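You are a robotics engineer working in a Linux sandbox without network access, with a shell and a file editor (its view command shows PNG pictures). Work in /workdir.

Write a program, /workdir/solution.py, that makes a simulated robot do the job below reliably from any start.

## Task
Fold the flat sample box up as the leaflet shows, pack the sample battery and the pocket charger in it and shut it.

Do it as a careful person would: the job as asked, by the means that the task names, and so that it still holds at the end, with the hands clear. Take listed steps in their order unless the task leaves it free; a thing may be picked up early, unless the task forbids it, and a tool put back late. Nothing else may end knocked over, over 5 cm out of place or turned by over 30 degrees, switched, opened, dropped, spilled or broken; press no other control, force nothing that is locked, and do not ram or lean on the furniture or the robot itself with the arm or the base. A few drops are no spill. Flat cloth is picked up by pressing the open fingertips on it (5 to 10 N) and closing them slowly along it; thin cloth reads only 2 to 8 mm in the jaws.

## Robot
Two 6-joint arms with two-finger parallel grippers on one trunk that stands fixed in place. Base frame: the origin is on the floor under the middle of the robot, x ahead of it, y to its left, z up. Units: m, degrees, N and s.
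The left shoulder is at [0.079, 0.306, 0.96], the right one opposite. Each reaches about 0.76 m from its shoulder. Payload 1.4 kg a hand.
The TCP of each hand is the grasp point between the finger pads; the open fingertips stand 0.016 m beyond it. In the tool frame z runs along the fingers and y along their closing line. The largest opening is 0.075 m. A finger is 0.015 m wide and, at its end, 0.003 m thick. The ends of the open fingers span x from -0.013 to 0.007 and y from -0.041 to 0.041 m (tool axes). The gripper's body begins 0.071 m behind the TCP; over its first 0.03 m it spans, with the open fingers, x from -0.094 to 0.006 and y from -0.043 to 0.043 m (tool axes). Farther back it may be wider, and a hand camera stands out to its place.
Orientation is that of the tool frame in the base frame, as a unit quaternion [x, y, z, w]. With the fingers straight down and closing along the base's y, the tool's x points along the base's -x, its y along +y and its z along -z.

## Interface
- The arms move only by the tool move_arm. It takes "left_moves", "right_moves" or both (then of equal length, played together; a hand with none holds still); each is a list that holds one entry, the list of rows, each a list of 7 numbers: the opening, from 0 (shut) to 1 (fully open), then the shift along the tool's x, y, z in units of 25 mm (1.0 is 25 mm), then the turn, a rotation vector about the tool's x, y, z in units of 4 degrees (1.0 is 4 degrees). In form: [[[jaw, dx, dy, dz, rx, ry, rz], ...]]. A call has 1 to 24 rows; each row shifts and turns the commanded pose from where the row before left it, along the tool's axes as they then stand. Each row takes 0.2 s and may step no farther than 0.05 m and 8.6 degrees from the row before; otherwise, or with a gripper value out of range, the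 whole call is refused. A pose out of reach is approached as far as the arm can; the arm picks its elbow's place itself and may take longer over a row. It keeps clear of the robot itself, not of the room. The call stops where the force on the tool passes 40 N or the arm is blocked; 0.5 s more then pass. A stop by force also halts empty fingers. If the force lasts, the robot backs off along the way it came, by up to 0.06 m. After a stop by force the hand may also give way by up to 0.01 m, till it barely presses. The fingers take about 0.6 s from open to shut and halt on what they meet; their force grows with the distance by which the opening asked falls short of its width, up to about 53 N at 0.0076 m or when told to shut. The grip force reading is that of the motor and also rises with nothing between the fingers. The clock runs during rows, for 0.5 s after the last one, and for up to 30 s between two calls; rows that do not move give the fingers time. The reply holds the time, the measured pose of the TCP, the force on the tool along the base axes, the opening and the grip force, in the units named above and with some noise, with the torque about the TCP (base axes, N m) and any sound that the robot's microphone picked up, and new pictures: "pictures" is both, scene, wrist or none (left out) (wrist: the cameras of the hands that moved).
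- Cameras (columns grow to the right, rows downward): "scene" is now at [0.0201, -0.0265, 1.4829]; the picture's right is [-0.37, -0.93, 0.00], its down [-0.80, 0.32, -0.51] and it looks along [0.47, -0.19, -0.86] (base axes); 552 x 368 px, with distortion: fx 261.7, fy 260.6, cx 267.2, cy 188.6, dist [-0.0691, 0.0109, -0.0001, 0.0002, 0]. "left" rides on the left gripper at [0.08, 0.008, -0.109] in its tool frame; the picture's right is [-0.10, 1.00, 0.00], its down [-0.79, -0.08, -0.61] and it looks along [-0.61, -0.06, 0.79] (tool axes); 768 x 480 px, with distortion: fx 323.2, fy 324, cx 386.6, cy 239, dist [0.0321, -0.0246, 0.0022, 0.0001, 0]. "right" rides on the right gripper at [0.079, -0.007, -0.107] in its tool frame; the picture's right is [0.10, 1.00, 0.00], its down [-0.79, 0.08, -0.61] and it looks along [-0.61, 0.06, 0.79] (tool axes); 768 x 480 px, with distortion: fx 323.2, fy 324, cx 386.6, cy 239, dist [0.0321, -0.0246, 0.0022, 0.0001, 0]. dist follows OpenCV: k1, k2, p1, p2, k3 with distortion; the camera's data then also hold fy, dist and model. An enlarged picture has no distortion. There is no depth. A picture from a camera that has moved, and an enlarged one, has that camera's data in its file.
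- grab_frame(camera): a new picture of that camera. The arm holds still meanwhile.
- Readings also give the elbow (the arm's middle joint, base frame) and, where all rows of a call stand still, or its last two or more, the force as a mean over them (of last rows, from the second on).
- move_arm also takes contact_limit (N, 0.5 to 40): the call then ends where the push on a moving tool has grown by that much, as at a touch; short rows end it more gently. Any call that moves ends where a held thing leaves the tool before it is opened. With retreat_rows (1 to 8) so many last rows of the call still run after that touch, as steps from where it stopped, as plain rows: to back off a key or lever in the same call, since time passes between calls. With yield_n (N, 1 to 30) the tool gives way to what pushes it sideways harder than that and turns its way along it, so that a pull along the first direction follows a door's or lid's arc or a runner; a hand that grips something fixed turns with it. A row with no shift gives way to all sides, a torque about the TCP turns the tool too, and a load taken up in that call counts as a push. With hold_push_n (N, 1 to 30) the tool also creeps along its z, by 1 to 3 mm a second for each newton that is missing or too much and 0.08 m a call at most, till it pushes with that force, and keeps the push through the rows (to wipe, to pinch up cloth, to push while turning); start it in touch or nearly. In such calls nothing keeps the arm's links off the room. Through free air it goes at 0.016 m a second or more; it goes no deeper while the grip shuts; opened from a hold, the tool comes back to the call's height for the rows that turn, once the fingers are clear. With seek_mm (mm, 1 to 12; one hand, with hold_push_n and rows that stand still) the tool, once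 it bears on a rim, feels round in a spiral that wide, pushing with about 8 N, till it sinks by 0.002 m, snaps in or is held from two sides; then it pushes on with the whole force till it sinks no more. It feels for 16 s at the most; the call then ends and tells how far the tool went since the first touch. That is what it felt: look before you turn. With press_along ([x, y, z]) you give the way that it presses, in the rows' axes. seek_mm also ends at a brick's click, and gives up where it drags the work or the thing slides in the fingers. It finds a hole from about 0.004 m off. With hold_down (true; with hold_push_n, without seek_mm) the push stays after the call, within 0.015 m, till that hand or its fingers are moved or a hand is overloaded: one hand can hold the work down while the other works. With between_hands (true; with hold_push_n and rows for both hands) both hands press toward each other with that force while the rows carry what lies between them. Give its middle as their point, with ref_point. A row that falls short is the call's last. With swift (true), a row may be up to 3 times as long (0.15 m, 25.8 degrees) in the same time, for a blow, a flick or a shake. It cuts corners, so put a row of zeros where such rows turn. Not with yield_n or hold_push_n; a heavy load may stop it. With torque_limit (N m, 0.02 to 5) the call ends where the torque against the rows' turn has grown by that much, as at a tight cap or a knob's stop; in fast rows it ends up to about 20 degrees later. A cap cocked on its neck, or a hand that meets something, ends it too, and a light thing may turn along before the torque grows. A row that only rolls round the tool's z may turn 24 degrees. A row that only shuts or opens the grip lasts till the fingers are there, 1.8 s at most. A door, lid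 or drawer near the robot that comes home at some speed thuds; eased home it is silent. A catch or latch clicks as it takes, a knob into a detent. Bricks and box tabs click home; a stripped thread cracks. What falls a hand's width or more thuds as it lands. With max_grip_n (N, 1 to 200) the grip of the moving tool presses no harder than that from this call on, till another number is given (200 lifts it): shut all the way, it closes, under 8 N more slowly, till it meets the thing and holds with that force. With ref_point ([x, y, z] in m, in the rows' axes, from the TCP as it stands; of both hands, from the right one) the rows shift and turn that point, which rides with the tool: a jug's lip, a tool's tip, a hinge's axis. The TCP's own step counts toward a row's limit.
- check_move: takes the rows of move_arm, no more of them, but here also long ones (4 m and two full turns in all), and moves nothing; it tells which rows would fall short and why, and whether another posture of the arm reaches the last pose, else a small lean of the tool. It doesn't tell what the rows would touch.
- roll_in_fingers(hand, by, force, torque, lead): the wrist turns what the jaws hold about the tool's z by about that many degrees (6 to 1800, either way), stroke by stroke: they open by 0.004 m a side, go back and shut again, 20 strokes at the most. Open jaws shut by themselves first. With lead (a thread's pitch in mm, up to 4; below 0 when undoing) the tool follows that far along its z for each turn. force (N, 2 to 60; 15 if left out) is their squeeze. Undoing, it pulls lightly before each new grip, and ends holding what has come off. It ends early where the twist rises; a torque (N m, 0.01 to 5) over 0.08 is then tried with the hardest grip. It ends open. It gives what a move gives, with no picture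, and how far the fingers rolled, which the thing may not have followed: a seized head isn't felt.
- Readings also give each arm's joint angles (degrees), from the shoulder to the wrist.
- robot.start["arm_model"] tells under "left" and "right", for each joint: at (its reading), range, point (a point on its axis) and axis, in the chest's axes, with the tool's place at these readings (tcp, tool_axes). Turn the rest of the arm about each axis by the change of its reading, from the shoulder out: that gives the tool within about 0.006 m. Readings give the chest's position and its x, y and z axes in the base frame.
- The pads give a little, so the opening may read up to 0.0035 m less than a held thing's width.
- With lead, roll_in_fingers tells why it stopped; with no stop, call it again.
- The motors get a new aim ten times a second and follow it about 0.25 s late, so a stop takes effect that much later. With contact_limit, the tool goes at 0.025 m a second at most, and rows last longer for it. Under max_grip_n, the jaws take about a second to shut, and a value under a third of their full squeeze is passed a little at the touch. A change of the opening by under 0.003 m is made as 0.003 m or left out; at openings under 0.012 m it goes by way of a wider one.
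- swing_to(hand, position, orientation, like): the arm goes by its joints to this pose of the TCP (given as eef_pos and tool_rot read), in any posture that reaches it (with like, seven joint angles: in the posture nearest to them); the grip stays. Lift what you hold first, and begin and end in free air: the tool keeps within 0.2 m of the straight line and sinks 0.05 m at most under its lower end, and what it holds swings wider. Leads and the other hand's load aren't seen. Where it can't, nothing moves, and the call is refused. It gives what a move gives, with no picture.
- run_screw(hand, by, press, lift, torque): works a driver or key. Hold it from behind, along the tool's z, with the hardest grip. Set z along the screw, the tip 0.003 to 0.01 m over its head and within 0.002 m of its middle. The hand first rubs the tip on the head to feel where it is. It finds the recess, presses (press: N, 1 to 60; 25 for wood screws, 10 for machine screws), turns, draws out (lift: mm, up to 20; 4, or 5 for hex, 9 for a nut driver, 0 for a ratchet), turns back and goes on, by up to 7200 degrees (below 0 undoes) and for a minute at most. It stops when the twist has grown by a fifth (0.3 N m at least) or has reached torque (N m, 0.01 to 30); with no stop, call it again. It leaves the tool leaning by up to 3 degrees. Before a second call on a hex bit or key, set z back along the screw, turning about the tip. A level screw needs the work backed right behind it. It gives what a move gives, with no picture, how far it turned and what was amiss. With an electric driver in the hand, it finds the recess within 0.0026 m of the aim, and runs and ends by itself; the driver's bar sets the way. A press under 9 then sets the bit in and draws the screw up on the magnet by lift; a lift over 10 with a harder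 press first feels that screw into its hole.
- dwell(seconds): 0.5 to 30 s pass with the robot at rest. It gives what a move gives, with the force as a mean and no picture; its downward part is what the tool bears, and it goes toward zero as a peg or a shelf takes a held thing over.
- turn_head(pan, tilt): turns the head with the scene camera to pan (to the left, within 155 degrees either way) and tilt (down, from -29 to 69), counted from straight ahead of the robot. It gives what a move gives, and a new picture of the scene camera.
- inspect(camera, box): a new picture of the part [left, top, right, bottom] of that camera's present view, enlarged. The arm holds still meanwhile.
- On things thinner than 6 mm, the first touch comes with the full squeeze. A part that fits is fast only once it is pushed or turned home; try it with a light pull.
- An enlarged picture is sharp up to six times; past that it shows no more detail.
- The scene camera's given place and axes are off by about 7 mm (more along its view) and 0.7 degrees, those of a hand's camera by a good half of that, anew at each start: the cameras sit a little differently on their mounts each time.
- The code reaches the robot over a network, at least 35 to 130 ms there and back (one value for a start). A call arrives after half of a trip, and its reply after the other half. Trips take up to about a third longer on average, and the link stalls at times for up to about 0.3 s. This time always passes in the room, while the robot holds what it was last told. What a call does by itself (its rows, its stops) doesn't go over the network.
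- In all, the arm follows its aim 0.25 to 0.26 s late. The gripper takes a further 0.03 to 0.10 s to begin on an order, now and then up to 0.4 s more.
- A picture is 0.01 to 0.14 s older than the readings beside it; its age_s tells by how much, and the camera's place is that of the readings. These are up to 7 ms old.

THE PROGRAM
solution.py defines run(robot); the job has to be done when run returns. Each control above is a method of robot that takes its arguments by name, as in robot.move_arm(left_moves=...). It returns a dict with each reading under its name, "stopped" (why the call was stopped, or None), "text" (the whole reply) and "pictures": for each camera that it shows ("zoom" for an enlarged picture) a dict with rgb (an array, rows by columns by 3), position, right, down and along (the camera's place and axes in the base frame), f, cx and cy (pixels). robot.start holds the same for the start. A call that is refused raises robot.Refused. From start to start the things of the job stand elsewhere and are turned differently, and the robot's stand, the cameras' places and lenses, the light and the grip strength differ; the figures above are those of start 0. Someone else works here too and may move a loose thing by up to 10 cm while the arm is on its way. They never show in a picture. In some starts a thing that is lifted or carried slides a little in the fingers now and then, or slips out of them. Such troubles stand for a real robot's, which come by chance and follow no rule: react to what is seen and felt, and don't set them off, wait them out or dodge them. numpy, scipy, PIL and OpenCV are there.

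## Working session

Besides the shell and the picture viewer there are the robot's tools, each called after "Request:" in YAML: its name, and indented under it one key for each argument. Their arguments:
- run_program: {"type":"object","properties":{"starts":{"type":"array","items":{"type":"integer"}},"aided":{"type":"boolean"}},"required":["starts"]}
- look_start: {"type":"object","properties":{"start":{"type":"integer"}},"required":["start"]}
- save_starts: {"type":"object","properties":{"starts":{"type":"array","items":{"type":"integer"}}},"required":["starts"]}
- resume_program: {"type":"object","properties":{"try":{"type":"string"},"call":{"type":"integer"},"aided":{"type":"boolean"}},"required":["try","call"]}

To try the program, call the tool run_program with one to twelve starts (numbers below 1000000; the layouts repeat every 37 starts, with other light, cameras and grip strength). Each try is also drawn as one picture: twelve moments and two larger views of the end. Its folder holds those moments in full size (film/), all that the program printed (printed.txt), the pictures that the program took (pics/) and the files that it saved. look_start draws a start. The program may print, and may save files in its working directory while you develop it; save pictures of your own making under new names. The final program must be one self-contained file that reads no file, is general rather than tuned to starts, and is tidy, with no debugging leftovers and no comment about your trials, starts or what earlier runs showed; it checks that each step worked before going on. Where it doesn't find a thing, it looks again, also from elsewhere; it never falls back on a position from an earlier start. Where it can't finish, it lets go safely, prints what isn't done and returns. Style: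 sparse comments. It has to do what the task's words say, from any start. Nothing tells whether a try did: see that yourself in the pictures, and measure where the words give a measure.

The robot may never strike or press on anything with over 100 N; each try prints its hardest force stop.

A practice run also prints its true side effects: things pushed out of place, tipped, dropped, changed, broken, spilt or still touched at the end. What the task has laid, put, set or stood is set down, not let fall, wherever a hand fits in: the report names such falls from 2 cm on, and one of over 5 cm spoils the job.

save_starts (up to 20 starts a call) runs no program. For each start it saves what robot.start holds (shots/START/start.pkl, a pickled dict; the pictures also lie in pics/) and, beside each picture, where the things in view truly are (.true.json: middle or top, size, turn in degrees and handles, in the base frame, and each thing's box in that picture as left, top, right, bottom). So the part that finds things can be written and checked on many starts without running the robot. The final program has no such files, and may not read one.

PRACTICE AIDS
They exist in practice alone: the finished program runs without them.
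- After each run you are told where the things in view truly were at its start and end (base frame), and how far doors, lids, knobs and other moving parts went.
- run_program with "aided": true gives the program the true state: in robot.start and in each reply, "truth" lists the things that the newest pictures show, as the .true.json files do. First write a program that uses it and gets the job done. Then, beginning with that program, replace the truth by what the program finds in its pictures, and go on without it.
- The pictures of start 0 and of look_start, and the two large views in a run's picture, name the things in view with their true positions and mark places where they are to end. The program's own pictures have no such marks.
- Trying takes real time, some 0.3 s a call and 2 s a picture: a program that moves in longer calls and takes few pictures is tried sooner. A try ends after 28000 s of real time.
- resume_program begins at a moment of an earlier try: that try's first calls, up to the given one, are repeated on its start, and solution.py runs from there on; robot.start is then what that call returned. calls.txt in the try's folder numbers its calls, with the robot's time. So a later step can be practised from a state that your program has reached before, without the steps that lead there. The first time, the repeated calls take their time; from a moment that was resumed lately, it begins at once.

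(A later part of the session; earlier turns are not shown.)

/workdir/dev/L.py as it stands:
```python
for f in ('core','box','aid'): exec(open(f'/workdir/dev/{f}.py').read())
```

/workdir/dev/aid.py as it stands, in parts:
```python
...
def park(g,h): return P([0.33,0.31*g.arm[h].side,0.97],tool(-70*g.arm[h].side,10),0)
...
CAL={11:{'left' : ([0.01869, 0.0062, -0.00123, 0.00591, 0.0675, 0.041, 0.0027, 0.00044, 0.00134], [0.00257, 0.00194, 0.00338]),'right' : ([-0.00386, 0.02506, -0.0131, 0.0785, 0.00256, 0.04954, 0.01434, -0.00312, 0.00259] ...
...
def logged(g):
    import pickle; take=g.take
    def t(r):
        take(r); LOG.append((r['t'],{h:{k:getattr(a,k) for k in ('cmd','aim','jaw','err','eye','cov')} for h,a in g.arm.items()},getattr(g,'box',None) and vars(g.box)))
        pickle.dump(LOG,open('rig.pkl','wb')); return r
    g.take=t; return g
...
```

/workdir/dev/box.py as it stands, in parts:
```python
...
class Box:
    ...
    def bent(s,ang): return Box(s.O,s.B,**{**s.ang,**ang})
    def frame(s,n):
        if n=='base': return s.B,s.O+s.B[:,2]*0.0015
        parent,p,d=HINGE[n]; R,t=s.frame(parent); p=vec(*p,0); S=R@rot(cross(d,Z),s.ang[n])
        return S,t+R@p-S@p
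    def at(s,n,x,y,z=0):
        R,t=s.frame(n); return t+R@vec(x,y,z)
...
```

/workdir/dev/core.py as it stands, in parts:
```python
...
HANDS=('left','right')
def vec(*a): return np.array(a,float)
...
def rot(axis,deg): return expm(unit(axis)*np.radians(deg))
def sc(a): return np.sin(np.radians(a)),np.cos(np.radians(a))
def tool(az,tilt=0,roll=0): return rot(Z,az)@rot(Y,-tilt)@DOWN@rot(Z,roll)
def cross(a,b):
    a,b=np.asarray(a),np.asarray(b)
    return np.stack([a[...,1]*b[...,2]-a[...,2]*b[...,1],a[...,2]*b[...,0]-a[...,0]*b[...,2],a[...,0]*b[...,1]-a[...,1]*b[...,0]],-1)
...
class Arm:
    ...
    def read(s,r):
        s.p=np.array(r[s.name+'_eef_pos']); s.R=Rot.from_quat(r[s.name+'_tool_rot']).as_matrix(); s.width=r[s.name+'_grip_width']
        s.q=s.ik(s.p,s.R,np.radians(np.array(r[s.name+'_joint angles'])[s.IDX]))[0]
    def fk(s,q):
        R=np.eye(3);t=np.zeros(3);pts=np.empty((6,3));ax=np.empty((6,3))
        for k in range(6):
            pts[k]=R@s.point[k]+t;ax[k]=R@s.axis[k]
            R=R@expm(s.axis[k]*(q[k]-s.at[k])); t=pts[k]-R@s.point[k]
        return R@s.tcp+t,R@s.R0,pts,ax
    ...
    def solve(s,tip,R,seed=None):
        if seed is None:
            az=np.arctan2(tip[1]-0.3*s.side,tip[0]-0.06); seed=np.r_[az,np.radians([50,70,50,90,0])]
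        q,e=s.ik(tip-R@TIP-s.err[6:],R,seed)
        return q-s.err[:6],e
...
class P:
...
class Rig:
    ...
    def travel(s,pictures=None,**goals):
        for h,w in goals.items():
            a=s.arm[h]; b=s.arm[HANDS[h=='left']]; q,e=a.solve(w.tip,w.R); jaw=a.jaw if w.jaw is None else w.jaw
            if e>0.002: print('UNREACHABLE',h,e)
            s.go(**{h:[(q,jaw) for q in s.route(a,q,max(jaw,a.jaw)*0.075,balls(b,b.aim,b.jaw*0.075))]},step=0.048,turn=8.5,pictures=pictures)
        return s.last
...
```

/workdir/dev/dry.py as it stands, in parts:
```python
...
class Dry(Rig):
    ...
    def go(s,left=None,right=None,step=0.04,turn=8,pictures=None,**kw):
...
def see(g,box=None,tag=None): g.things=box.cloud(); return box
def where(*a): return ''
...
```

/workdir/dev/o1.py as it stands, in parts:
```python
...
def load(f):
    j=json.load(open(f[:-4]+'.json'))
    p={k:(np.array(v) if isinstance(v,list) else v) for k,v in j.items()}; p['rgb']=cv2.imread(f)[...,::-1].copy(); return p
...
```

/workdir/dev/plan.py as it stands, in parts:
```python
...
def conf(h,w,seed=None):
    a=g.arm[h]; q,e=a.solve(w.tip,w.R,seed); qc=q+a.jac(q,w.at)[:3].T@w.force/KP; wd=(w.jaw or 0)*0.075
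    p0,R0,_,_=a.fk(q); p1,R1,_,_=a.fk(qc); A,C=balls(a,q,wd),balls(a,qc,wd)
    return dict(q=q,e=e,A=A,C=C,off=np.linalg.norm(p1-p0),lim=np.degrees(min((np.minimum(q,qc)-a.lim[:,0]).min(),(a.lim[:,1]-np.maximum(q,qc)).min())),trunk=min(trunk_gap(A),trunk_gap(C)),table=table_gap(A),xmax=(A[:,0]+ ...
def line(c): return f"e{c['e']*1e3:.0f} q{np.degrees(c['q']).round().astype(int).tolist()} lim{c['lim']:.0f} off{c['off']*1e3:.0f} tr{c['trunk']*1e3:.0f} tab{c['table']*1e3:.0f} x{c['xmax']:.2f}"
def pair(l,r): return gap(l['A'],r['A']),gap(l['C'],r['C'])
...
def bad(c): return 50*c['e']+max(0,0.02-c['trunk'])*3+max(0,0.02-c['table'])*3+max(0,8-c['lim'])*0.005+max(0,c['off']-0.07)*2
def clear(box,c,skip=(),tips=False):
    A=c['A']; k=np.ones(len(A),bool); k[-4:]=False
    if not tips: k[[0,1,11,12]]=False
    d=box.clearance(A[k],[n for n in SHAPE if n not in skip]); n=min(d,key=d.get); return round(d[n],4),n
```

View /workdir/pics/leaf.png

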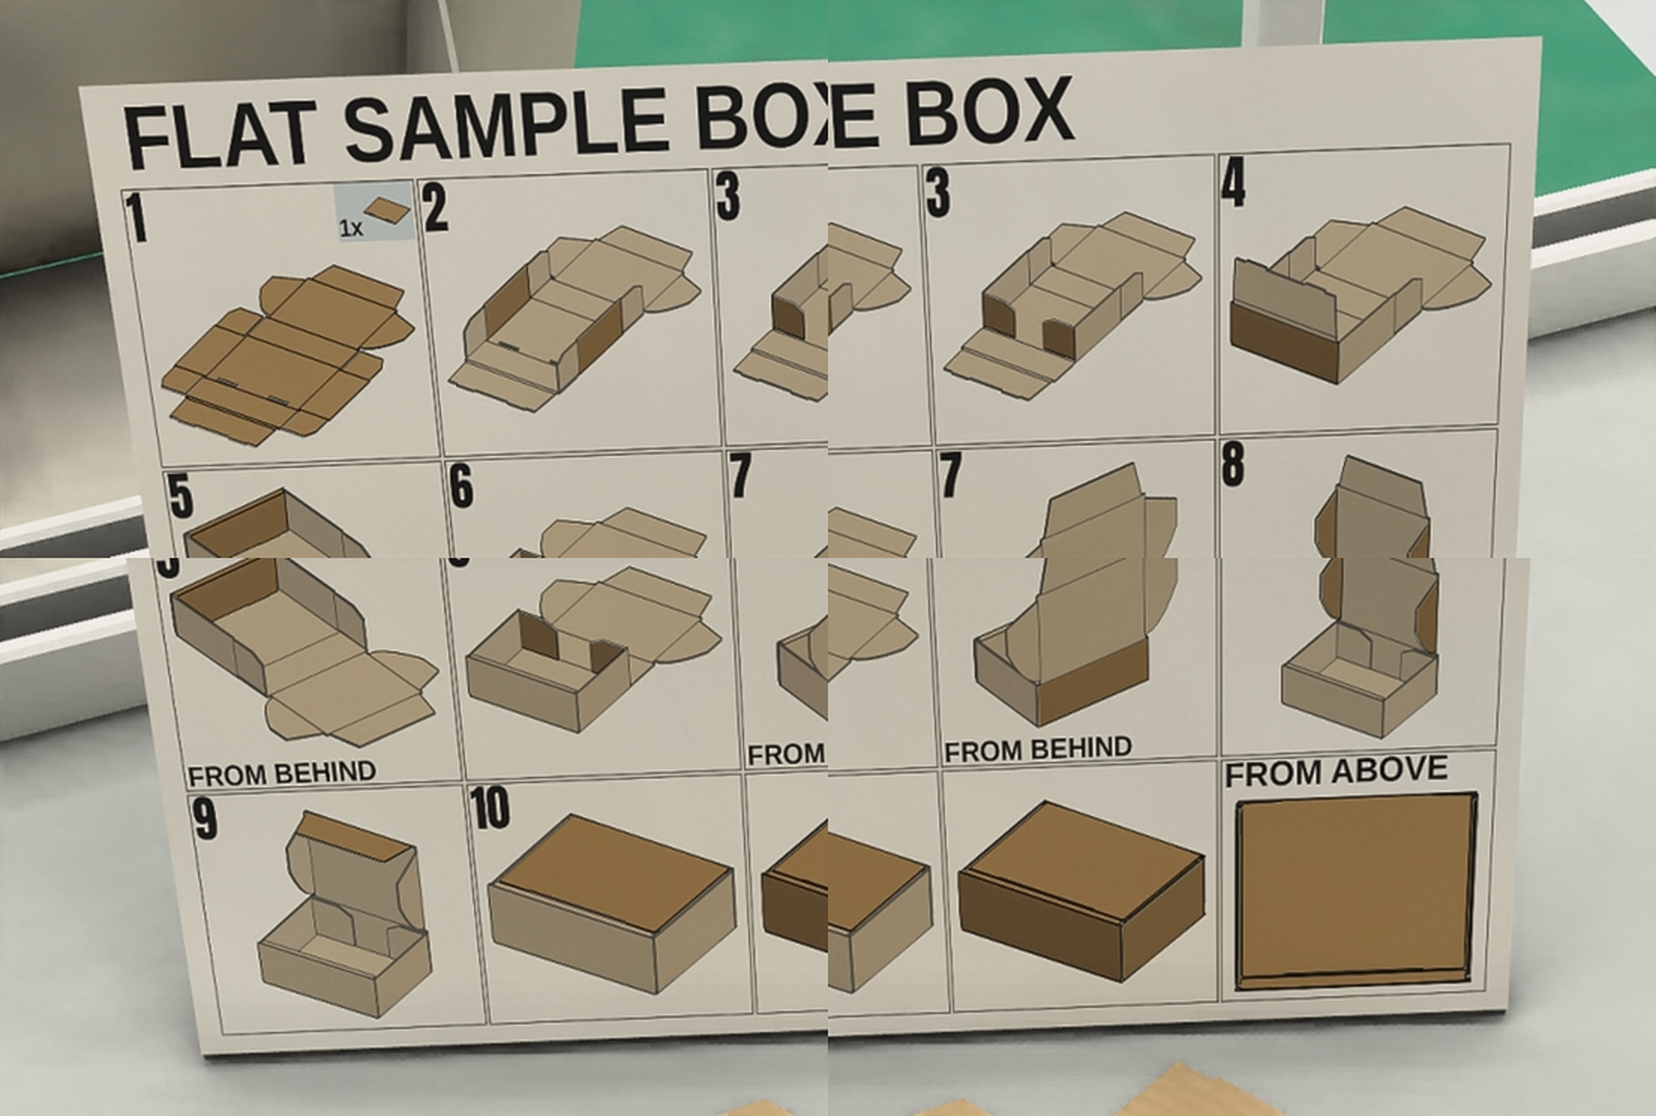

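```bash
cd /workdir && python3 -c "
import json
for k in (5,11,0):
  d=json.load(open(f'shots/{k}/pics/000_scene.true.json'))
  if k==5:
    for t in d['things']: print({a:b for a,b in t.items() if a!='box'})
"; ls runs/027_start5 runs/027_start5/film; ls runs/027_start5/pics | tail -5
```

```text
{'name': 'flat sample box', 'centre': [0.386, -0.048, 0.741], 'size': [0.173, 0.133, 0.003], 'yaw': 0.0, 'tilt': 0, 'foot_top_z': [0.74, 0.743]}
{'name': 'sample battery', 'centre': [0.291, 0.3, 0.748], 'size': [0.05, 0.085, 0.017], 'yaw': 130.0, 'tilt': 0, 'foot_top_z': [0.74, 0.757]}
{'name': 'flat sample box inside', 'top': [0.386, -0.047, 0.743], 'size': [0.146, 0.096], 'yaw': 0.0}
{'name': 'pocket charger', 'centre': [0.467, -0.303, 0.749], 'size': [0.044, 0.068, 0.018], 'yaw': -81.0, 'tilt': 0, 'foot_top_z': [0.74, 0.758]}
{'name': 'flat sample box left lid wing', 'centre': [0.282, 0.141, 0.741], 'handles': [[0.262, 0.155, 0.741]], 'moves': 'turns', 'axis': [0.0, 1.0, 0.0], 'pivot': [0.304, 0.138, 0.741], 'now': 0.0, 'shut_open': [90.0, 0.0]}
{'name': 'flat sample box lid', 'centre': [0.386, 0.138, 0.741], 'moves': 'turns', 'axis': [1.0, 0.0, 0.0], 'pivot': [0.386, 0.076, 0.741], 'now': -0.0, 'shut_open': [90.0, 0.0]}
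{'name': 'flat sample box left back ear', 'centre': [0.27, 0.044, 0.741], 'handles': [[0.282, 0.067, 0.741]], 'moves': 'turns', 'axis': [1.0, 0.0, 0.0], 'pivot': [0.27, 0.015, 0.741], 'now': 0.0, 'shut_open': [90.0, 0.0]}
{'name': 'flat sample box lid flap', 'centre': [0.386, 0.224, 0.741], 'handles': [[0.385, 0.241, 0.741]], 'moves': 'turns', 'axis': [1.0, 0.0, 0.0], 'pivot': [0.386, 0.199, 0.741], 'now': -0.0, 'shut_open': [90.0, 0.0]}
{'name': 'flat sample box back wall', 'centre': [0.386, 0.047, 0.741], 'moves': 'turns', 'axis': [1.0, 0.0, 0.0], 'pivot': [0.386, 0.018, 0.741], 'now': -0.0, 'shut_open': [90.0, 0.0]}
{'name': 'flat sample box right lid wing', 'centre': [0.489, 0.141, 0.741], 'handles': [[0.51, 0.156, 0.741]], 'moves': 'turns', 'axis': [0.0, -1.0, 0.0], 'pivot': [0.468, 0.138, 0.741], 'now': 0.0, 'shut_open': [90.0, 0.0]}
{'name': 'flat sample box left side', 'centre': [0.27, -0.049, 0.741], 'moves': 'turns', 'axis': [0.0, 1.0, 0.0], 'pivot': [0.299, -0.049, 0.741], 'now': -0.0, 'shut_open': [90.0, 0.0]}
{'name': 'flat sample box right back ear', 'centre': [0.501, 0.044, 0.741], 'handles': [[0.497, 0.067, 0.741]], 'moves': 'turns', 'axis': [1.0, 0.0, 0.0], 'pivot': [0.502, 0.015, 0.741], 'now': 0.0, 'shut_open': [90.0, 0.0]}
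{'name': 'flat sample box right side', 'centre': [0.502, -0.048, 0.741], 'moves': 'turns', 'axis': [0.0, -1.0, 0.0], 'pivot': [0.472, -0.048, 0.741], 'now': -0.0, 'shut_open': [90.0, 0.0]}
{'name': 'flat sample box left front ear', 'centre': [0.271, -0.141, 0.741], 'handles': [[0.282, -0.164, 0.741]], 'moves': 'turns', 'axis': [-1.0, 0.0, 0.0], 'pivot': [0.27, -0.112, 0.741], 'now': -0.0, 'shut_open': [90.0, 0.0]}
{'name': 'flat sample box front wall', 'centre': [0.386, -0.144, 0.741], 'moves': 'turns', 'axis': [-1.0, 0.0, 0.0], 'pivot': [0.386, -0.115, 0.741], 'now': -0.0, 'shut_open': [90.0, 0.0]}
{'name': 'flat sample box inner wall', 'centre': [0.386, -0.208, 0.741], 'handles': [[0.386, -0.229, 0.741]], 'moves': 'turns', 'axis': [-1.0, 0.0, 0.0], 'pivot': [0.386, -0.18, 0.741], 'now': -0.0, 'shut_open': [90.0, 0.0]}
runs/027_start5:
calls.txt
film
film.png
hand0.pkl
hand1.pkl
pics
printed.txt
solution.py

runs/027_start5/film:
00_0s.png
01_8s.png
02_23s.png
03_33s.png
04_37s.png
05_40s.png
06_51s.png
07_60s.png
08_66s.png
09_69s.png
10_74s.png
11_81s.png
069_scene.png
071_scene.json
071_scene.png
076_scene.json
076_scene.png
```

```bash
cd /workdir && cat >> dev/steps.py <<'EOF'
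def fold_ear(g,box,end,sx,goal=150):
    name=('fear' if end<0 else 'bear')+('+' if sx>0 else '-'); h,o=HANDS[::end]; O,B=box.O,box.B
    def hold(press=10,up=0): return P(box.at('base',-0.045,0.001*-end,0.0015+up),B@tool(97*end,44,97*end),0,-Z*press)
    def push(ph,F=0,up=0,off=0.005):
        b=box.bent({name:ph}); n=b.frame(name)[0][:,2]
        return P(b.at(name,0.122*sx,end*0.108,-off)+Z*up,B@tool(-90*end,30,0),0,n*F)
    g.travel(**{o:hold(0,0.03),h:push(-22,0,0.04)})
    g.go(**{o:[hold(0,0.01),hold(0),hold(),hold()],h:push(-22)},step=0.02)
    for ph in ((0,20,40),(60,80,100),(115,130),(140,),(150,),(165,),(180,)):
        g.go(**{h:[push(p,1.5) for p in ph]},step=0.015); see(g,box,f'{ph[-1]} '+where(g,h,box,np.zeros(3)))
        if ph[-1]>=goal: break
    g.robot.dwell(seconds=10); see(g,box,'held')
    g.go(**{h:[push(p) for p in (130,110,90,70)]},step=0.015)
    g.go(**{h:push(70,0,0.05)})
    g.go(**{o:[hold(0),hold(0,0.03)]})
    return see(g,box,'done')
EOF
cat > dev/e14.py <<'EOF'
def run(robot):
    g=logged(Rig(robot))
    for h in HANDS:
        a=g.arm[h]; a.err,a.eye=map(np.array,CAL[5][h]); w=park(g,h); a.aim=a.solve(w.tip,w.R)[0]; a.cmd=a.fk(a.aim)[:2]
    box=see(g,None,'start'); O,B=box.O,box.B
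    try:
      for sx in (1,-1):
        u=B[:,0]*sx; h0=O+B@vec(0.0865*sx,-0.035,0.0015)
        spot,T=((-0.058,-0.004),tool(0,28,90)) if sx>0 else ((0.03,0.035),tool(-115,27,-82))
        if sx>0: spot,T=(-0.03,0.045),tool(-100,40,-90)
        def hold(f,press=12,up=0): return P(O+B@vec(*spot,0.003+up),B@T,0,u*f-Z*press)
        def w(th,F=0,up=0):
            s,c=sc(th); t=Z*c-u*s; R=rot(cross(u,Z),-15)@B@tool(90,35)
            return P(h0+(u*c+Z*s)*0.042-t*0.0015+Z*up,R,0,t*F-u*F*0.3,vec(0.0075,-0.003*np.sign(u@R[:,1]),0))
        g.travel(left=hold(0,0,0.03),right=w(45,0,0.04)); g.go(left=[hold(0,0),hold(2)],right=w(45))
        g.go(right=[w(th,3) for th in (70,90,105,120,126)],step=0.015); robot.dwell(seconds=10); see(g,box,'held')
        g.go(right=[w(t) for t in range(120,40,-15)],step=0.015); g.go(right=w(45,0,0.05),left=[hold(0,0),hold(0,0,0.03)])
        box=see(g,box,'side'); g.travel(right=park(g,'right'),left=park(g,'left'))
      box=see(g,box,'sides')
      box=fold_ear(g,box,-1,1,180)
      box=fold_ear(g,box,-1,-1,150)
      g.travel(right=park(g,'right'),left=park(g,'left'))
      box=see(g,box,'ears'); robot.inspect(camera='scene',box=[200,120,350,220])
    except Stop: see(g,box,'stopped')
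EOF
cat > dev/o10.py <<'EOF'
from dry import *
class Rb:
    def dwell(s,**k): pass
g=Dry(); g.robot=Rb(); g.verbose=True; box=see(g,Box(O,B,**{'side+':74,'side-':74})); fold_ear(g,box,-1,1,180); box=see(g,box.bent({'fear+':85})); fold_ear(g,box,-1,-1)
EOF
cd dev && python3 o10.py; cd ..; ./mk e14; python3 - <<'EOF'
import json
print(open('/workdir/runs/027_start5/pics/076_scene.json').read()[:600])
EOF
```

```text
  1 l 17 gap275 cgap275 trunk80 table56 lim18 off0 xmax514
  2 r 7 gap107 cgap107 trunk198 table125 lim17 off0 xmax602
  3 lr 6 gap103 cgap108 trunk67 table26 lim40 off51 xmax603
  4 r 6 gap87 cgap108 trunk238 table88 lim42 off11 xmax595
  5 r 6 gap44 cgap73 trunk224 table100 lim45 off9 xmax552
  6 r 2 gap25 cgap53 trunk226 table102 lim52 off11 xmax542
  7 r 1 gap22 cgap49 trunk236 table100 lim54 off11 xmax546
  8 r 1 gap22 cgap45 trunk241 table99 lim54 off11 xmax552
  9 r 1 gap26 cgap40 trunk250 table96 lim54 off11 xmax562
  10 r 1 gap22 cgap39 trunk248 table93 lim53 off11 xmax573
  11 r 10 gap25 cgap42 trunk224 table95 lim47 off8 xmax565
  12 r 2 gap73 cgap102 trunk235 table127 lim44 off0 xmax542
  13 l 3 gap72 cgap72 trunk74 table26 lim49 off26 xmax487
  14 l 1 gap72 cgap72 trunk80 table56 lim49 off0 xmax487
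  15 r 8 gap76 cgap76 trunk63 table125 lim31 off0 xmax514
  16 lr 6 gap99 cgap101 trunk55 table26 lim27 off51 xmax487
  17 r 6 gap84 cgap111 trunk60 table87 lim29 off15 xmax410
  18 r 4 gap49 cgap76 trunk112 table101 lim43 off12 xmax426
  19 r 2 gap33 cgap59 trunk110 table102 lim47 off7 xmax423
  20 r 1 gap29 cgap56 trunk104 table100 lim46 off8 xmax411
  21 r 1 gap28 cgap54 trunk97 table99 lim45 off9 xmax405
  22 r 8 gap30 cgap56 trunk105 table100 lim44 off5 xmax427
  23 r 2 gap81 cgap110 trunk122 table127 lim46 off0 xmax425
  24 l 3 gap79 cgap79 trunk74 table26 lim49 off26 xmax487
{"position": [0.0247, 0.0001, 1.4824], "right": [0.0002, -1.0, 0.0], "down": [-0.8667, -0.0002, -0.4989], "along": [0.4989, 0.0001, -0.8667], "f": 279.9, "cx": 267.2, "cy": 188.6, "fy": 278.8, "dist": [-0.0691, 0.0109, -0.0001, 0.0002, 0], "model": "radial", "age_s": 0.043}
```

```bash
cd /workdir && sed -i 's/box=\[200,120,350,220\]/box=[220,160,355,250]/' dev/e14.py && ./mk e14
```

```text
(no output)
```

Request:
resume_program:
  try: "027_start5"
  call: 70
  aided: true

```text
start 5: the program ran to its end; ended at 120 s after 16 calls; force stops 1, the hardest at 40 N; side effects: sb box is still touched; picture: runs/030_start5/film.png
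truly, at the start (base frame, m): flat sample box middle [0.386, -0.048, 0.741], turned 0.0 degrees; sample battery middle [0.291, 0.3, 0.748], turned 130.0 degrees; flat sample box inside top [0.386, -0.047, 0.743], turned 0.0 degrees; pocket charger middle [0.467, -0.303, 0.749], turned -81.0 degrees; flat sample box left lid wing middle [0.282, 0.141, 0.741], turned to 0.0 degrees (shut 90.0, open 0.0); flat sample box lid middle [0.386, 0.138, 0.741], turned to -0.0 degrees (shut 90.0, open 0.0); flat sample box left back ear middle [0.27, 0.044, 0.741], turned to 0.0 degrees (shut 90.0, open 0.0); flat sample box lid flap middle [0.386, 0.224, 0.741], turned to -0.0 degrees (shut 90.0, open 0.0); flat sample box back wall middle [0.386, 0.047, 0.741], turned to -0.0 degrees (shut 90.0, open 0.0); flat sample box right lid wing middle [0.489, 0.141, 0.741], turned to 0.0 degrees (shut 90.0, open 0.0); flat sample box left side middle [0.27, -0.049, 0.741], turned to -0.0 degrees (shut 90.0, open 0.0); flat sample box right back ear middle [0.501, 0.044, 0.741], turned to 0.0 degrees (shut 90.0, open 0.0); flat sample box right side middle [0.502, -0.048, 0.741], turned to -0.0 degrees (shut 90.0, open 0.0); flat sample box left front ear middle [0.271, -0.141, 0.741], turned to -0.0 degrees (shut 90.0, open 0.0); flat sample box front wall middle [0.386, -0.144, 0.741], turned to -0.0 degrees (shut 90.0, open 0.0); flat sample box inner wall middle [0.386, -0.208, 0.741], turned to -0.0 degrees (shut 90.0, open 0.0)
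truly, at the end (base frame, m): flat sample box middle [0.389, -0.048, 0.741], turned 2.0 degrees; sample battery middle [0.291, 0.3, 0.748], turned 130.0 degrees; flat sample box inside top [0.389, -0.047, 0.743], turned 2.0 degrees; pocket charger middle [0.467, -0.303, 0.749], turned -81.0 degrees; flat sample box left side middle [0.289, -0.052, 0.767], turned to 62.5 degrees (shut 90.0, open 0.0); flat sample box back wall middle [0.385, 0.047, 0.742], turned to 0.1 degrees (shut 90.0, open 0.0); flat sample box left front ear middle [0.292, -0.144, 0.767], turned to 0.0 degrees (shut 90.0, open 0.0); flat sample box right side middle [0.489, -0.045, 0.767], turned to 61.7 degrees (shut 90.0, open 0.0); flat sample box right back ear middle [0.486, 0.048, 0.767], turned to -1.2 degrees (shut 90.0, open 0.0); flat sample box left back ear middle [0.286, 0.041, 0.767], turned to 0.0 degrees (shut 90.0, open 0.0); flat sample box front wall middle [0.392, -0.144, 0.742], turned to 0.0 degrees (shut 90.0, open 0.0); flat sample box lid middle [0.382, 0.138, 0.742], turned to -0.1 degrees (shut 90.0, open 0.0); flat sample box right front ear middle [0.492, -0.137, 0.767], turned to 0.0 degrees (shut 90.0, open 0.0); flat sample box right lid wing middle [0.485, 0.145, 0.742], turned to 0.1 degrees (shut 90.0, open 0.0); flat sample box inner wall middle [0.394, -0.208, 0.742], turned to -0.0 degrees (shut 90.0, open 0.0); flat sample box left lid wing middle [0.279, 0.137, 0.742], turned to 0.0 degrees (shut 90.0, open 0.0)
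truly, parts that move: flat sample box left lid wing turns from 90 (shut) to 0 (open) degrees: 0 at the start, 0 to 0 on the way, 0 at the end; flat sample box lid turns from 90 (shut) to 0 (open) degrees: -0 at the start, -0.1 to -0 on the way, -0.1 at the end; flat sample box left back ear turns from 90 (shut) to 0 (open) degrees: 0 at the start, 0 to 0 on the way, 0 at the end; flat sample box lid flap turns from 90 (shut) to 0 (open) degrees: -0 at the start, -0 to -0 on the way, 0 at the end; flat sample box back wall turns from 90 (shut) to 0 (open) degrees: -0 at the start, -0 to 0.1 on the way, 0.1 at the end; flat sample box right lid wing turns from 90 (shut) to 0 (open) degrees: 0 at the start, 0 to 0.1 on the way, 0.1 at the end; flat sample box left side turns from 90 (shut) to 0 (open) degrees: -0 at the start, -0 to 62.8 on the way, 62.5 at the end; flat sample box right back ear turns from 90 (shut) to 0 (open) degrees: 0 at the start, -13 to 0 on the way, -1.2 at the end
start | [ 0.389 -0.048] 2 0 side-63
held | [ 0.389 -0.048] 2 0 side+108 bear+-13 side-63
side | [ 0.389 -0.048] 2 0 side+66 side-63
STOP left stopped in row 3 (left hand): the force on the tool passed its limit at 40 N (the readings are from after the stop); the commanded pose is now the measured one []
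STOP right stopped in row 3 (left hand): the force on the tool passed its limit at 40 N (the readings are from after the stop); the commanded pose is now the measured one []
stopped | [ 0.389 -0.048] 2 0 side+62 side-62
```

```bash
cd /workdir && tail -18 runs/030_start5/calls.txt; ls runs/030_start5/film; python3 - <<'EOF'
import pickle,numpy as np
np.set_printoptions(precision=3,suppress=True,linewidth=200)
for t,st,b in pickle.load(open('/workdir/runs/030_start5/rig.pkl','rb')):
    print(round(t,1),[(st[h]['cmd'][0],np.degrees(st[h]['aim']).round()) for h in ('left','right')])
EOF
```

```text
69 80.8 s move_arm
70 80.9 s grab_frame
71 81.1 s grab_frame
72 84.8 s move_arm
73 87.7 s move_arm
74 88.9 s move_arm
75 91.1 s move_arm
76 101.7 s dwell
77 101.8 s grab_frame
78 104.2 s move_arm
79 105.3 s move_arm
80 105.4 s grab_frame
81 108.6 s move_arm
82 112.3 s move_arm
83 115.1 s move_arm
84 118.2 s move_arm
85 119.4 s move_arm
86 119.5 s grab_frame
00_81s.png
01_81s.png
02_81s.png
03_88s.png
04_102s.png
05_102s.png
06_102s.png
07_105s.png
08_112s.png
09_118s.png
10_119s.png
11_120s.png
84.8 [(array([ 0.353, -0.   ,  0.797]), array([ 29.,  40., 108.,  11.,  50.,  30.])), (array([ 0.327, -0.313,  0.986]), array([  0.,  -3., 105.,  73.,  81., -70.]))]
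87.7 [(array([ 0.353, -0.   ,  0.797]), array([ 29.,  40., 108.,  11.,  50.,  30.])), (array([ 0.515, -0.081,  0.826]), array([ 18.,  71.,  31.,  80.,  53., -71.]))]
88.9 [(array([0.355, 0.026, 0.725]), array([ 29.,  45., 108.,   6.,  50.,  30.])), (array([ 0.515, -0.081,  0.786]), array([ 18.,  72.,  38.,  72.,  53., -71.]))]
91.1 [(array([0.355, 0.026, 0.725]), array([ 29.,  45., 108.,   6.,  50.,  30.])), (array([ 0.435, -0.087,  0.784]), array([ 20.,  54.,  71.,  55.,  53., -69.]))]
104.2 [(array([0.355, 0.026, 0.725]), array([ 29.,  45., 108.,   6.,  50.,  30.])), (array([ 0.515, -0.081,  0.786]), array([ 18.,  72.,  38.,  72.,  53., -71.]))]
105.3 [(array([ 0.353, -0.   ,  0.797]), array([ 29.,  40., 108.,  11.,  50.,  30.])), (array([ 0.515, -0.081,  0.836]), array([ 18.,  71.,  28.,  83.,  53., -71.]))]
108.6 [(array([ 0.353, -0.   ,  0.797]), array([ 29.,  40., 108.,  11.,  50.,  30.])), (array([ 0.327, -0.313,  0.986]), array([  0.,  -3., 105.,  73.,  81., -70.]))]
112.3 [(array([0.325, 0.308, 0.988]), array([ -1.,  -4., 106.,  72.,  78., -67.])), (array([ 0.327, -0.313,  0.986]), array([  0.,  -3., 105.,  73.,  81., -70.]))]
115.1 [(array([ 0.415, -0.014,  0.794]), array([31., 57., 67., 48., 60.,  5.])), (array([ 0.327, -0.313,  0.986]), array([  0.,  -3., 105.,  73.,  81., -70.]))]
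118.2 [(array([ 0.415, -0.014,  0.794]), array([31., 57., 67., 48., 60.,  5.])), (array([ 0.265, -0.086,  0.829]), array([ 43.,  -4., 154.,  -5.,  74., -49.]))]
119.4 [(array([0.394, 0.009, 0.72 ]), array([31., 61., 68., 44., 60.,  5.])), (array([ 0.266, -0.086,  0.789]), array([ 43.,   7., 157., -20.,  74., -49.]))]
```

View /workdir/runs/030_start5/film.png

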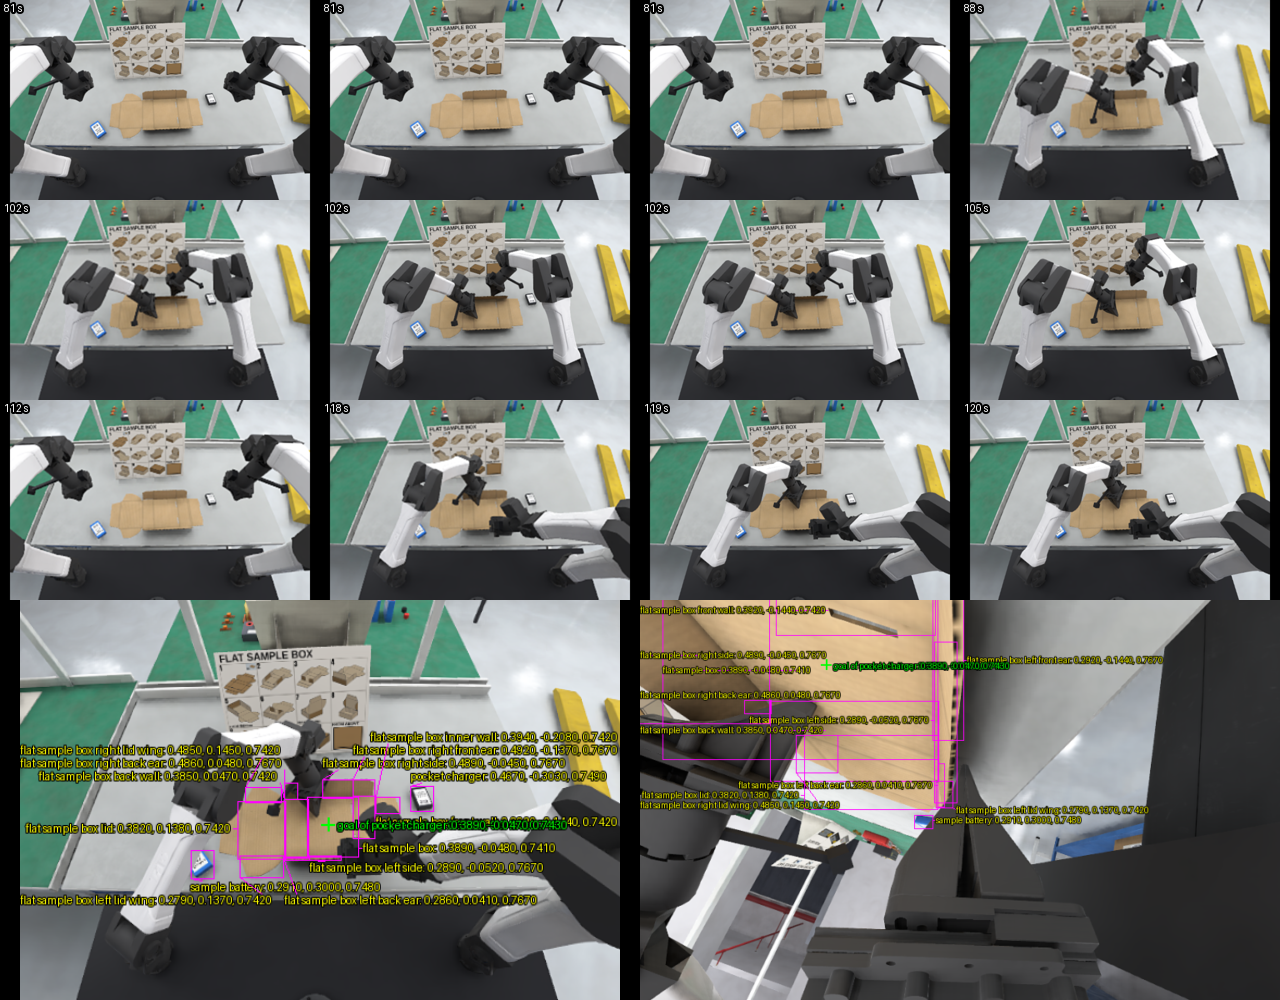

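```bash
cd /workdir && python3 - <<'EOF'
s=open('dev/e14.py').read()
s=s.replace("        if sx>0: spot,T=(-0.03,0.045),tool(-100,40,-90)\n","")
s=s.replace("g.go(left=[hold(0,0),hold(2)],right=w(45))","g.go(left=[hold(0,0,0.01),hold(0,0),hold(0,4),hold(2)],right=w(45),step=0.02)")
open('dev/e14.py','w').write(s)
s=open('dev/steps.py').read()
s=s.replace("o:[hold(0,0.01),hold(0),hold(),hold()]","o:[hold(0,0.01),hold(0),hold(4),hold()]")
open('dev/steps.py','w').write(s)
EOF
./mk e14
```

```text
(no output)
```

Request:
resume_program:
  try: "027_start5"
  call: 70
  aided: true

```text
start 5: the program ran to its end; ended at 208 s after 70 calls; force stops 0; side effects: none; picture: runs/031_start5/film.png
truly, at the start (base frame, m): flat sample box middle [0.386, -0.048, 0.741], turned 0.0 degrees; sample battery middle [0.291, 0.3, 0.748], turned 130.0 degrees; flat sample box inside top [0.386, -0.047, 0.743], turned 0.0 degrees; pocket charger middle [0.467, -0.303, 0.749], turned -81.0 degrees; flat sample box left lid wing middle [0.282, 0.141, 0.741], turned to 0.0 degrees (shut 90.0, open 0.0); flat sample box lid middle [0.386, 0.138, 0.741], turned to -0.0 degrees (shut 90.0, open 0.0); flat sample box left back ear middle [0.27, 0.044, 0.741], turned to 0.0 degrees (shut 90.0, open 0.0); flat sample box lid flap middle [0.386, 0.224, 0.741], turned to -0.0 degrees (shut 90.0, open 0.0); flat sample box back wall middle [0.386, 0.047, 0.741], turned to -0.0 degrees (shut 90.0, open 0.0); flat sample box right lid wing middle [0.489, 0.141, 0.741], turned to 0.0 degrees (shut 90.0, open 0.0); flat sample box left side middle [0.27, -0.049, 0.741], turned to -0.0 degrees (shut 90.0, open 0.0); flat sample box right back ear middle [0.501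, 0.044, 0.741], turned to 0.0 degrees (shut 90.0, open 0.0); flat sample box right side middle [0.502, -0.048, 0.741], turned to -0.0 degrees (shut 90.0, open 0.0); flat sample box left front ear middle [0.271, -0.141, 0.741], turned to -0.0 degrees (shut 90.0, open 0.0); flat sample box front wall middle [0.386, -0.144, 0.741], turned to -0.0 degrees (shut 90.0, open 0.0); flat sample box inner wall middle [0.386, -0.208, 0.741], turned to -0.0 degrees (shut 90.0, open 0.0)
truly, at the end (base frame, m): flat sample box middle [0.39, -0.047, 0.742], turned 3.0 degrees; sample battery middle [0.291, 0.3, 0.748], turned 130.0 degrees; flat sample box inside top [0.39, -0.046, 0.743], turned 3.0 degrees; pocket charger middle [0.467, -0.303, 0.749], turned -81.0 degrees; flat sample box lid flap middle [0.374, 0.224, 0.741], turned to 0.0 degrees (shut 90.0, open 0.0); flat sample box left front ear middle [0.301, -0.145, 0.77], turned to 0.9 degrees (shut 90.0, open 0.0); flat sample box inner wall middle [0.399, -0.207, 0.742], turned to -0.0 degrees (shut 90.0, open 0.0); flat sample box wall top middle [0.397, -0.175, 0.742], turned to 1.0 degrees (shut 90.0, open 0.0); flat sample box lid middle [0.379, 0.139, 0.741], turned to -0.0 degrees (shut 90.0, open 0.0); flat sample box left lid wing middle [0.275, 0.136, 0.742], turned to 0.0 degrees (shut 90.0, open 0.0); flat sample box front wall middle [0.395, -0.143, 0.742], turned to 0.0 degrees (shut 90.0, open 0.0); flat sample box right front ear middle [0.494, -0.134, 0.767], turned to -0.3 degrees (shut 90.0, open 0.0); flat sample box right lid wing middle [0.482, 0.148, 0.742], turned to 0.0 degrees (shut 90.0, open 0.0); flat sample box left side middle [0.296, -0.053, 0.77], turned to 74.6 degrees (shut 90.0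, open 0.0); flat sample box left back ear middle [0.29, 0.04, 0.769], turned to 0.0 degrees (shut 90.0, open 0.0); flat sample box back wall middle [0.384, 0.048, 0.742], turned to -0.0 degrees (shut 90.0, open 0.0)
truly, parts that move: flat sample box left lid wing turns from 90 (shut) to 0 (open) degrees: 0 at the start, 0 to 0 on the way, 0 at the end; flat sample box lid turns from 90 (shut) to 0 (open) degrees: -0 at the start, -0 to -0 on the way, -0 at the end; flat sample box left back ear turns from 90 (shut) to 0 (open) degrees: 0 at the start, 0 to 0 on the way, 0 at the end; flat sample box lid flap turns from 90 (shut) to 0 (open) degrees: -0 at the start, -0 to -0 on the way, 0 at the end; flat sample box back wall turns from 90 (shut) to 0 (open) degrees: -0 at the start, -0 to 0.4 on the way, -0 at the end; flat sample box right lid wing turns from 90 (shut) to 0 (open) degrees: 0 at the start, 0 to 0 on the way, 0 at the end; flat sample box left side turns from 90 (shut) to 0 (open) degrees: -0 at the start, -0 to 126.6 on the way, 74.6 at the end; flat sample box right back ear turns from 90 (shut) to 0 (open) degrees: 0 at the start, -0.1 to 0 on the way, -0.1 at the end
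start | [ 0.389 -0.048] 2 0 side-63
held | [ 0.389 -0.048] 2 0 side+134 side-63
side | [ 0.389 -0.048] 2 0 side+79 side-63
held | [ 0.389 -0.048] 2 0 side+65 side-127
side | [ 0.389 -0.048] 2 0 side+65 side-75
sides | [ 0.389 -0.048] 2 0 side+65? side-75
40 [ 78 -99  42] F[-0.6  0.   1. ] | [ 0.389 -0.048] 2 0 side+98 fear+11 side-75
100 [ 79 -56  60] F[-1.1  0.5 -1.1] | [ 0.389 -0.048] 2 0 side+100 side-75
130 [ 87 -50  62] F[ 0.1  4.2 -4.8] | [ 0.389 -0.048] 3 0 side+89 side-75
140 [ 88 -35  59] F[ 0.2  2.9 -3.9] | [ 0.389 -0.047] 3 0 side+80 side-75
150 [ 86 -27  47] F[-0.1  0.5 -0.3] | [ 0.389 -0.047] 3 0 side+79 side-75
165 [ 99 -23  46] F[ 0.2  0.4 -1.5] | [ 0.389 -0.047] 3 0 side+70 side-75
180 [106 -20  41] F[ 0.4  0.2 -1.5] | [ 0.389 -0.047] 3 0 side+58 side-75
held | [ 0.389 -0.047] 3 0 side+58 side-75
done | [ 0.389 -0.047] 3 0 side+64 side-75
40 [ -76 -100   41] F[ 1.  -0.1  2. ] | [ 0.389 -0.047] 3 0 side+64 side-98 fear-13
100 [-77 -67  45] F[ 2.3  2.6 -2.2] | [ 0.389 -0.047] 3 0 side+64 side-106 fear-10
130 [-79 -48  41] F[ 1.   2.8 -1.6] | [ 0.389 -0.047] 3 0 side+64 side-105
140 [-82 -38  41] F[ 1.   1.4 -1.3] | [ 0.389 -0.047] 3 0 side+64 side-103
150 [-86 -31  39] F[ 0.7  0.6 -0.8] | [ 0.389 -0.047] 3 0 side+64 side-100
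held | [ 0.389 -0.047] 3 0 side+64 side-100
done | [ 0.39  -0.047] 3 0 side+64 side-75
ears | [ 0.39  -0.047] 3 0 side+64? side-75
```

```bash
cd /workdir
cat > dev/o11.py <<'EOF'
from plan import *
O=vec(0.386,-0.048,0.74);B=np.eye(3)
print(np.degrees(g.arm['right'].lim).round().tolist())
box=Box(O,B,**{'side+':75,'side-':75})
def grip(sx,ph,lean,side=82):
    k='+' if sx>0 else '-'; b=box.bent({'fear'+k:ph,'side'+k:side}); F=b.frame('fear'+k)[0]
    z=-F[:,0]*sx; d=-F[:,1]; x=d*sx; R=rot(cross(d,z),lean)@np.c_[x,cross(z,x),z]
    return b,P(b.at('fear'+k,0.1235*sx,-0.108),R,0.04)
print(clear(box.bent({'side+':70}),conf('left',P(O+vec(0.03,0.035,0.003),tool(-115,27,-82),0)),('base',)))
for sx,lean in ((1,0),(1,10),(1,20),(-1,0),(-1,-10),(-1,-20)):
  S=[grip(sx,ph,lean) for ph in (20,55,90,125,158)]; path=[conf('right',w) for b,w in S]; k='+' if sx>0 else '-'
  def hold(x): return P(O+B@vec(x[0],x[1],0.003),tool(x[2],x[3],x[4]),0,vec(0,0,-10))
  def cost(x):
    c=conf('left',hold(x)); return bad(c)-min(0.025,min(min(pair(c,r)) for r in path),clear(box.bent({'side+':85,'side-':85}),c,('base',))[0]+0.01)+0.1*abs(x[1])+0.1*c['off']
  r=differential_evolution(cost,[(-0.05,0.05),(-0.0,0.055),(-150,30),(0,50),(-180,180)],maxiter=12,popsize=8,seed=0,polish=False)
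  c=conf('left',hold(r.x)); print(sx,lean,r.x.round(3),line(c),[int(min(pair(c,p))*1e3) for p in path],clear(box,c,('base',)))
  for (b,w),p in list(zip(S,path))[::2]: print('   ',line(p),clear(b,p,('fear'+k,),True))
EOF
cd dev && time python3 o11.py
```

```text
[[-148.0, 173.0], [-88.0, 118.0], [2.0, 175.0], [-88.0, 88.0], [2.0, 178.0], [-118.0, 118.0]]
(np.float64(-0.0005), 'side+')
1 0 [ -0.016   0.049 -73.986  42.162  21.368] e0 q[39, 34, 128, -18, 67, -49] lim45 off67 tr87 tab30 x0.41 [90, 97, 84, 31, 28] (np.float64(0.0135), 'back')
    e0 q[23, 59, 59, 69, 87, -47] lim19 off0 tr237 tab104 x0.60 (np.float64(0.0195), 'side+')
    e0 q[23, 59, 59, 69, 87, 23] lim19 off0 tr190 tab102 x0.60 (np.float64(0.0182), 'side+')
    e0 q[23, 59, 59, 69, 87, 91] lim19 off0 tr237 tab104 x0.60 (np.float64(0.0015), 'side+')
1 10 [ -0.033   0.044 -67.333  43.491  -5.783] e0 q[40, 33, 130, -24, 71, -15] lim43 off65 tr63 tab23 x0.40 [94, 98, 73, 23, 29] (np.float64(0.0137), 'back')
    e0 q[20, 51, 73, 57, 80, -49] lim31 off0 tr250 tab120 x0.59 (np.float64(0.0253), 'side+')
    e0 q[25, 48, 78, 52, 91, 25] lim36 off0 tr163 tab120 x0.57 (np.float64(0.0241), 'side+')
    e0 q[27, 60, 57, 72, 96, 95] lim16 off0 tr233 tab120 x0.59 (np.float64(0.0042), 'side+')
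1 20 [ -0.019   0.05  -60.725  44.631 -88.392] e0 q[30, 39, 133, -33, 69, 66] lim40 off65 tr34 tab33 x0.44 [144, 118, 100, 50, 21] (np.float64(0.0115), 'back')
    e0 q[17, 45, 84, 46, 72, -51] lim42 off0 tr245 tab120 x0.58 (np.float64(0.0312), 'side+')
    e0 q[27, 39, 93, 37, 95, 26] lim51 off0 tr137 tab132 x0.53 (np.float64(0.0301), 'side+')
    e0 q[31, 62, 52, 76, 106, 99] lim12 off0 tr224 tab121 x0.57 (np.float64(0.0052), 'side+')
-1 0 [  0.012   0.05  -92.271  40.774 -57.79 ] e0 q[28, 48, 98, 14, 54, 0] lim52 off48 tr127 tab49 x0.53 [148, 114, 67, 42, 30] (np.float64(0.0133), 'back')
    e0 q[24, 12, 137, 23, 93, 94] lim24 off0 tr83 tab113 x0.40 (np.float64(0.0379), 'front')
    e0 q[32, 27, 113, 33, 94, 32] lim55 off0 tr58 tab129 x0.45 (np.float64(0.0368), 'side-')
    e0 q[48, 30, 110, 34, 96, -20] lim54 off0 tr81 tab114 x0.39 (np.float64(0.0067), 'side-')
-1 -10 [  0.019   0.005 -85.148  46.986 -46.356] e0 q[32, 49, 101, -3, 54, 4] lim52 off60 tr118 tab31 x0.51 [112, 79, 51, 32, 34] (np.float64(0.0176), 'side+')
    e0 q[31, 13, 136, 27, 104, 101] lim17 off0 tr71 tab121 x0.38 (np.float64(0.0331), 'side-')
    e0 q[36, 21, 123, 21, 100, 34] lim52 off0 tr31 tab128 x0.41 (np.float64(0.0319), 'side-')
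    e0 q[46, 23, 122, 21, 92, -22] lim53 off0 tr69 tab122 x0.37 (np.float64(0.0048), 'side-')
-1 -20 [   0.003    0.013 -131.687   22.889  -67.24 ] e0 q[39, 69, 49, 63, 67, -26] lim25 off37 tr176 tab70 x0.54 [59, 49, 26, 26, 36] (np.float64(0.0208), 'side+')
    e0 q[38, 16, 132, 32, 114, 109] lim9 off0 tr64 tab112 x0.37 (np.float64(0.0283), 'side-')
    e0 q[39, 16, 133, 9, 107, 36] lim42 off0 tr12 tab105 x0.39 (np.float64(0.0271), 'side-')
    e0 q[44, 17, 133, 6, 87, -25] lim42 off0 tr61 tab112 x0.36 (np.float64(0.0025), 'side-')
real	0m19.869s
user	0m19.887s
sys	0m0.068s
```

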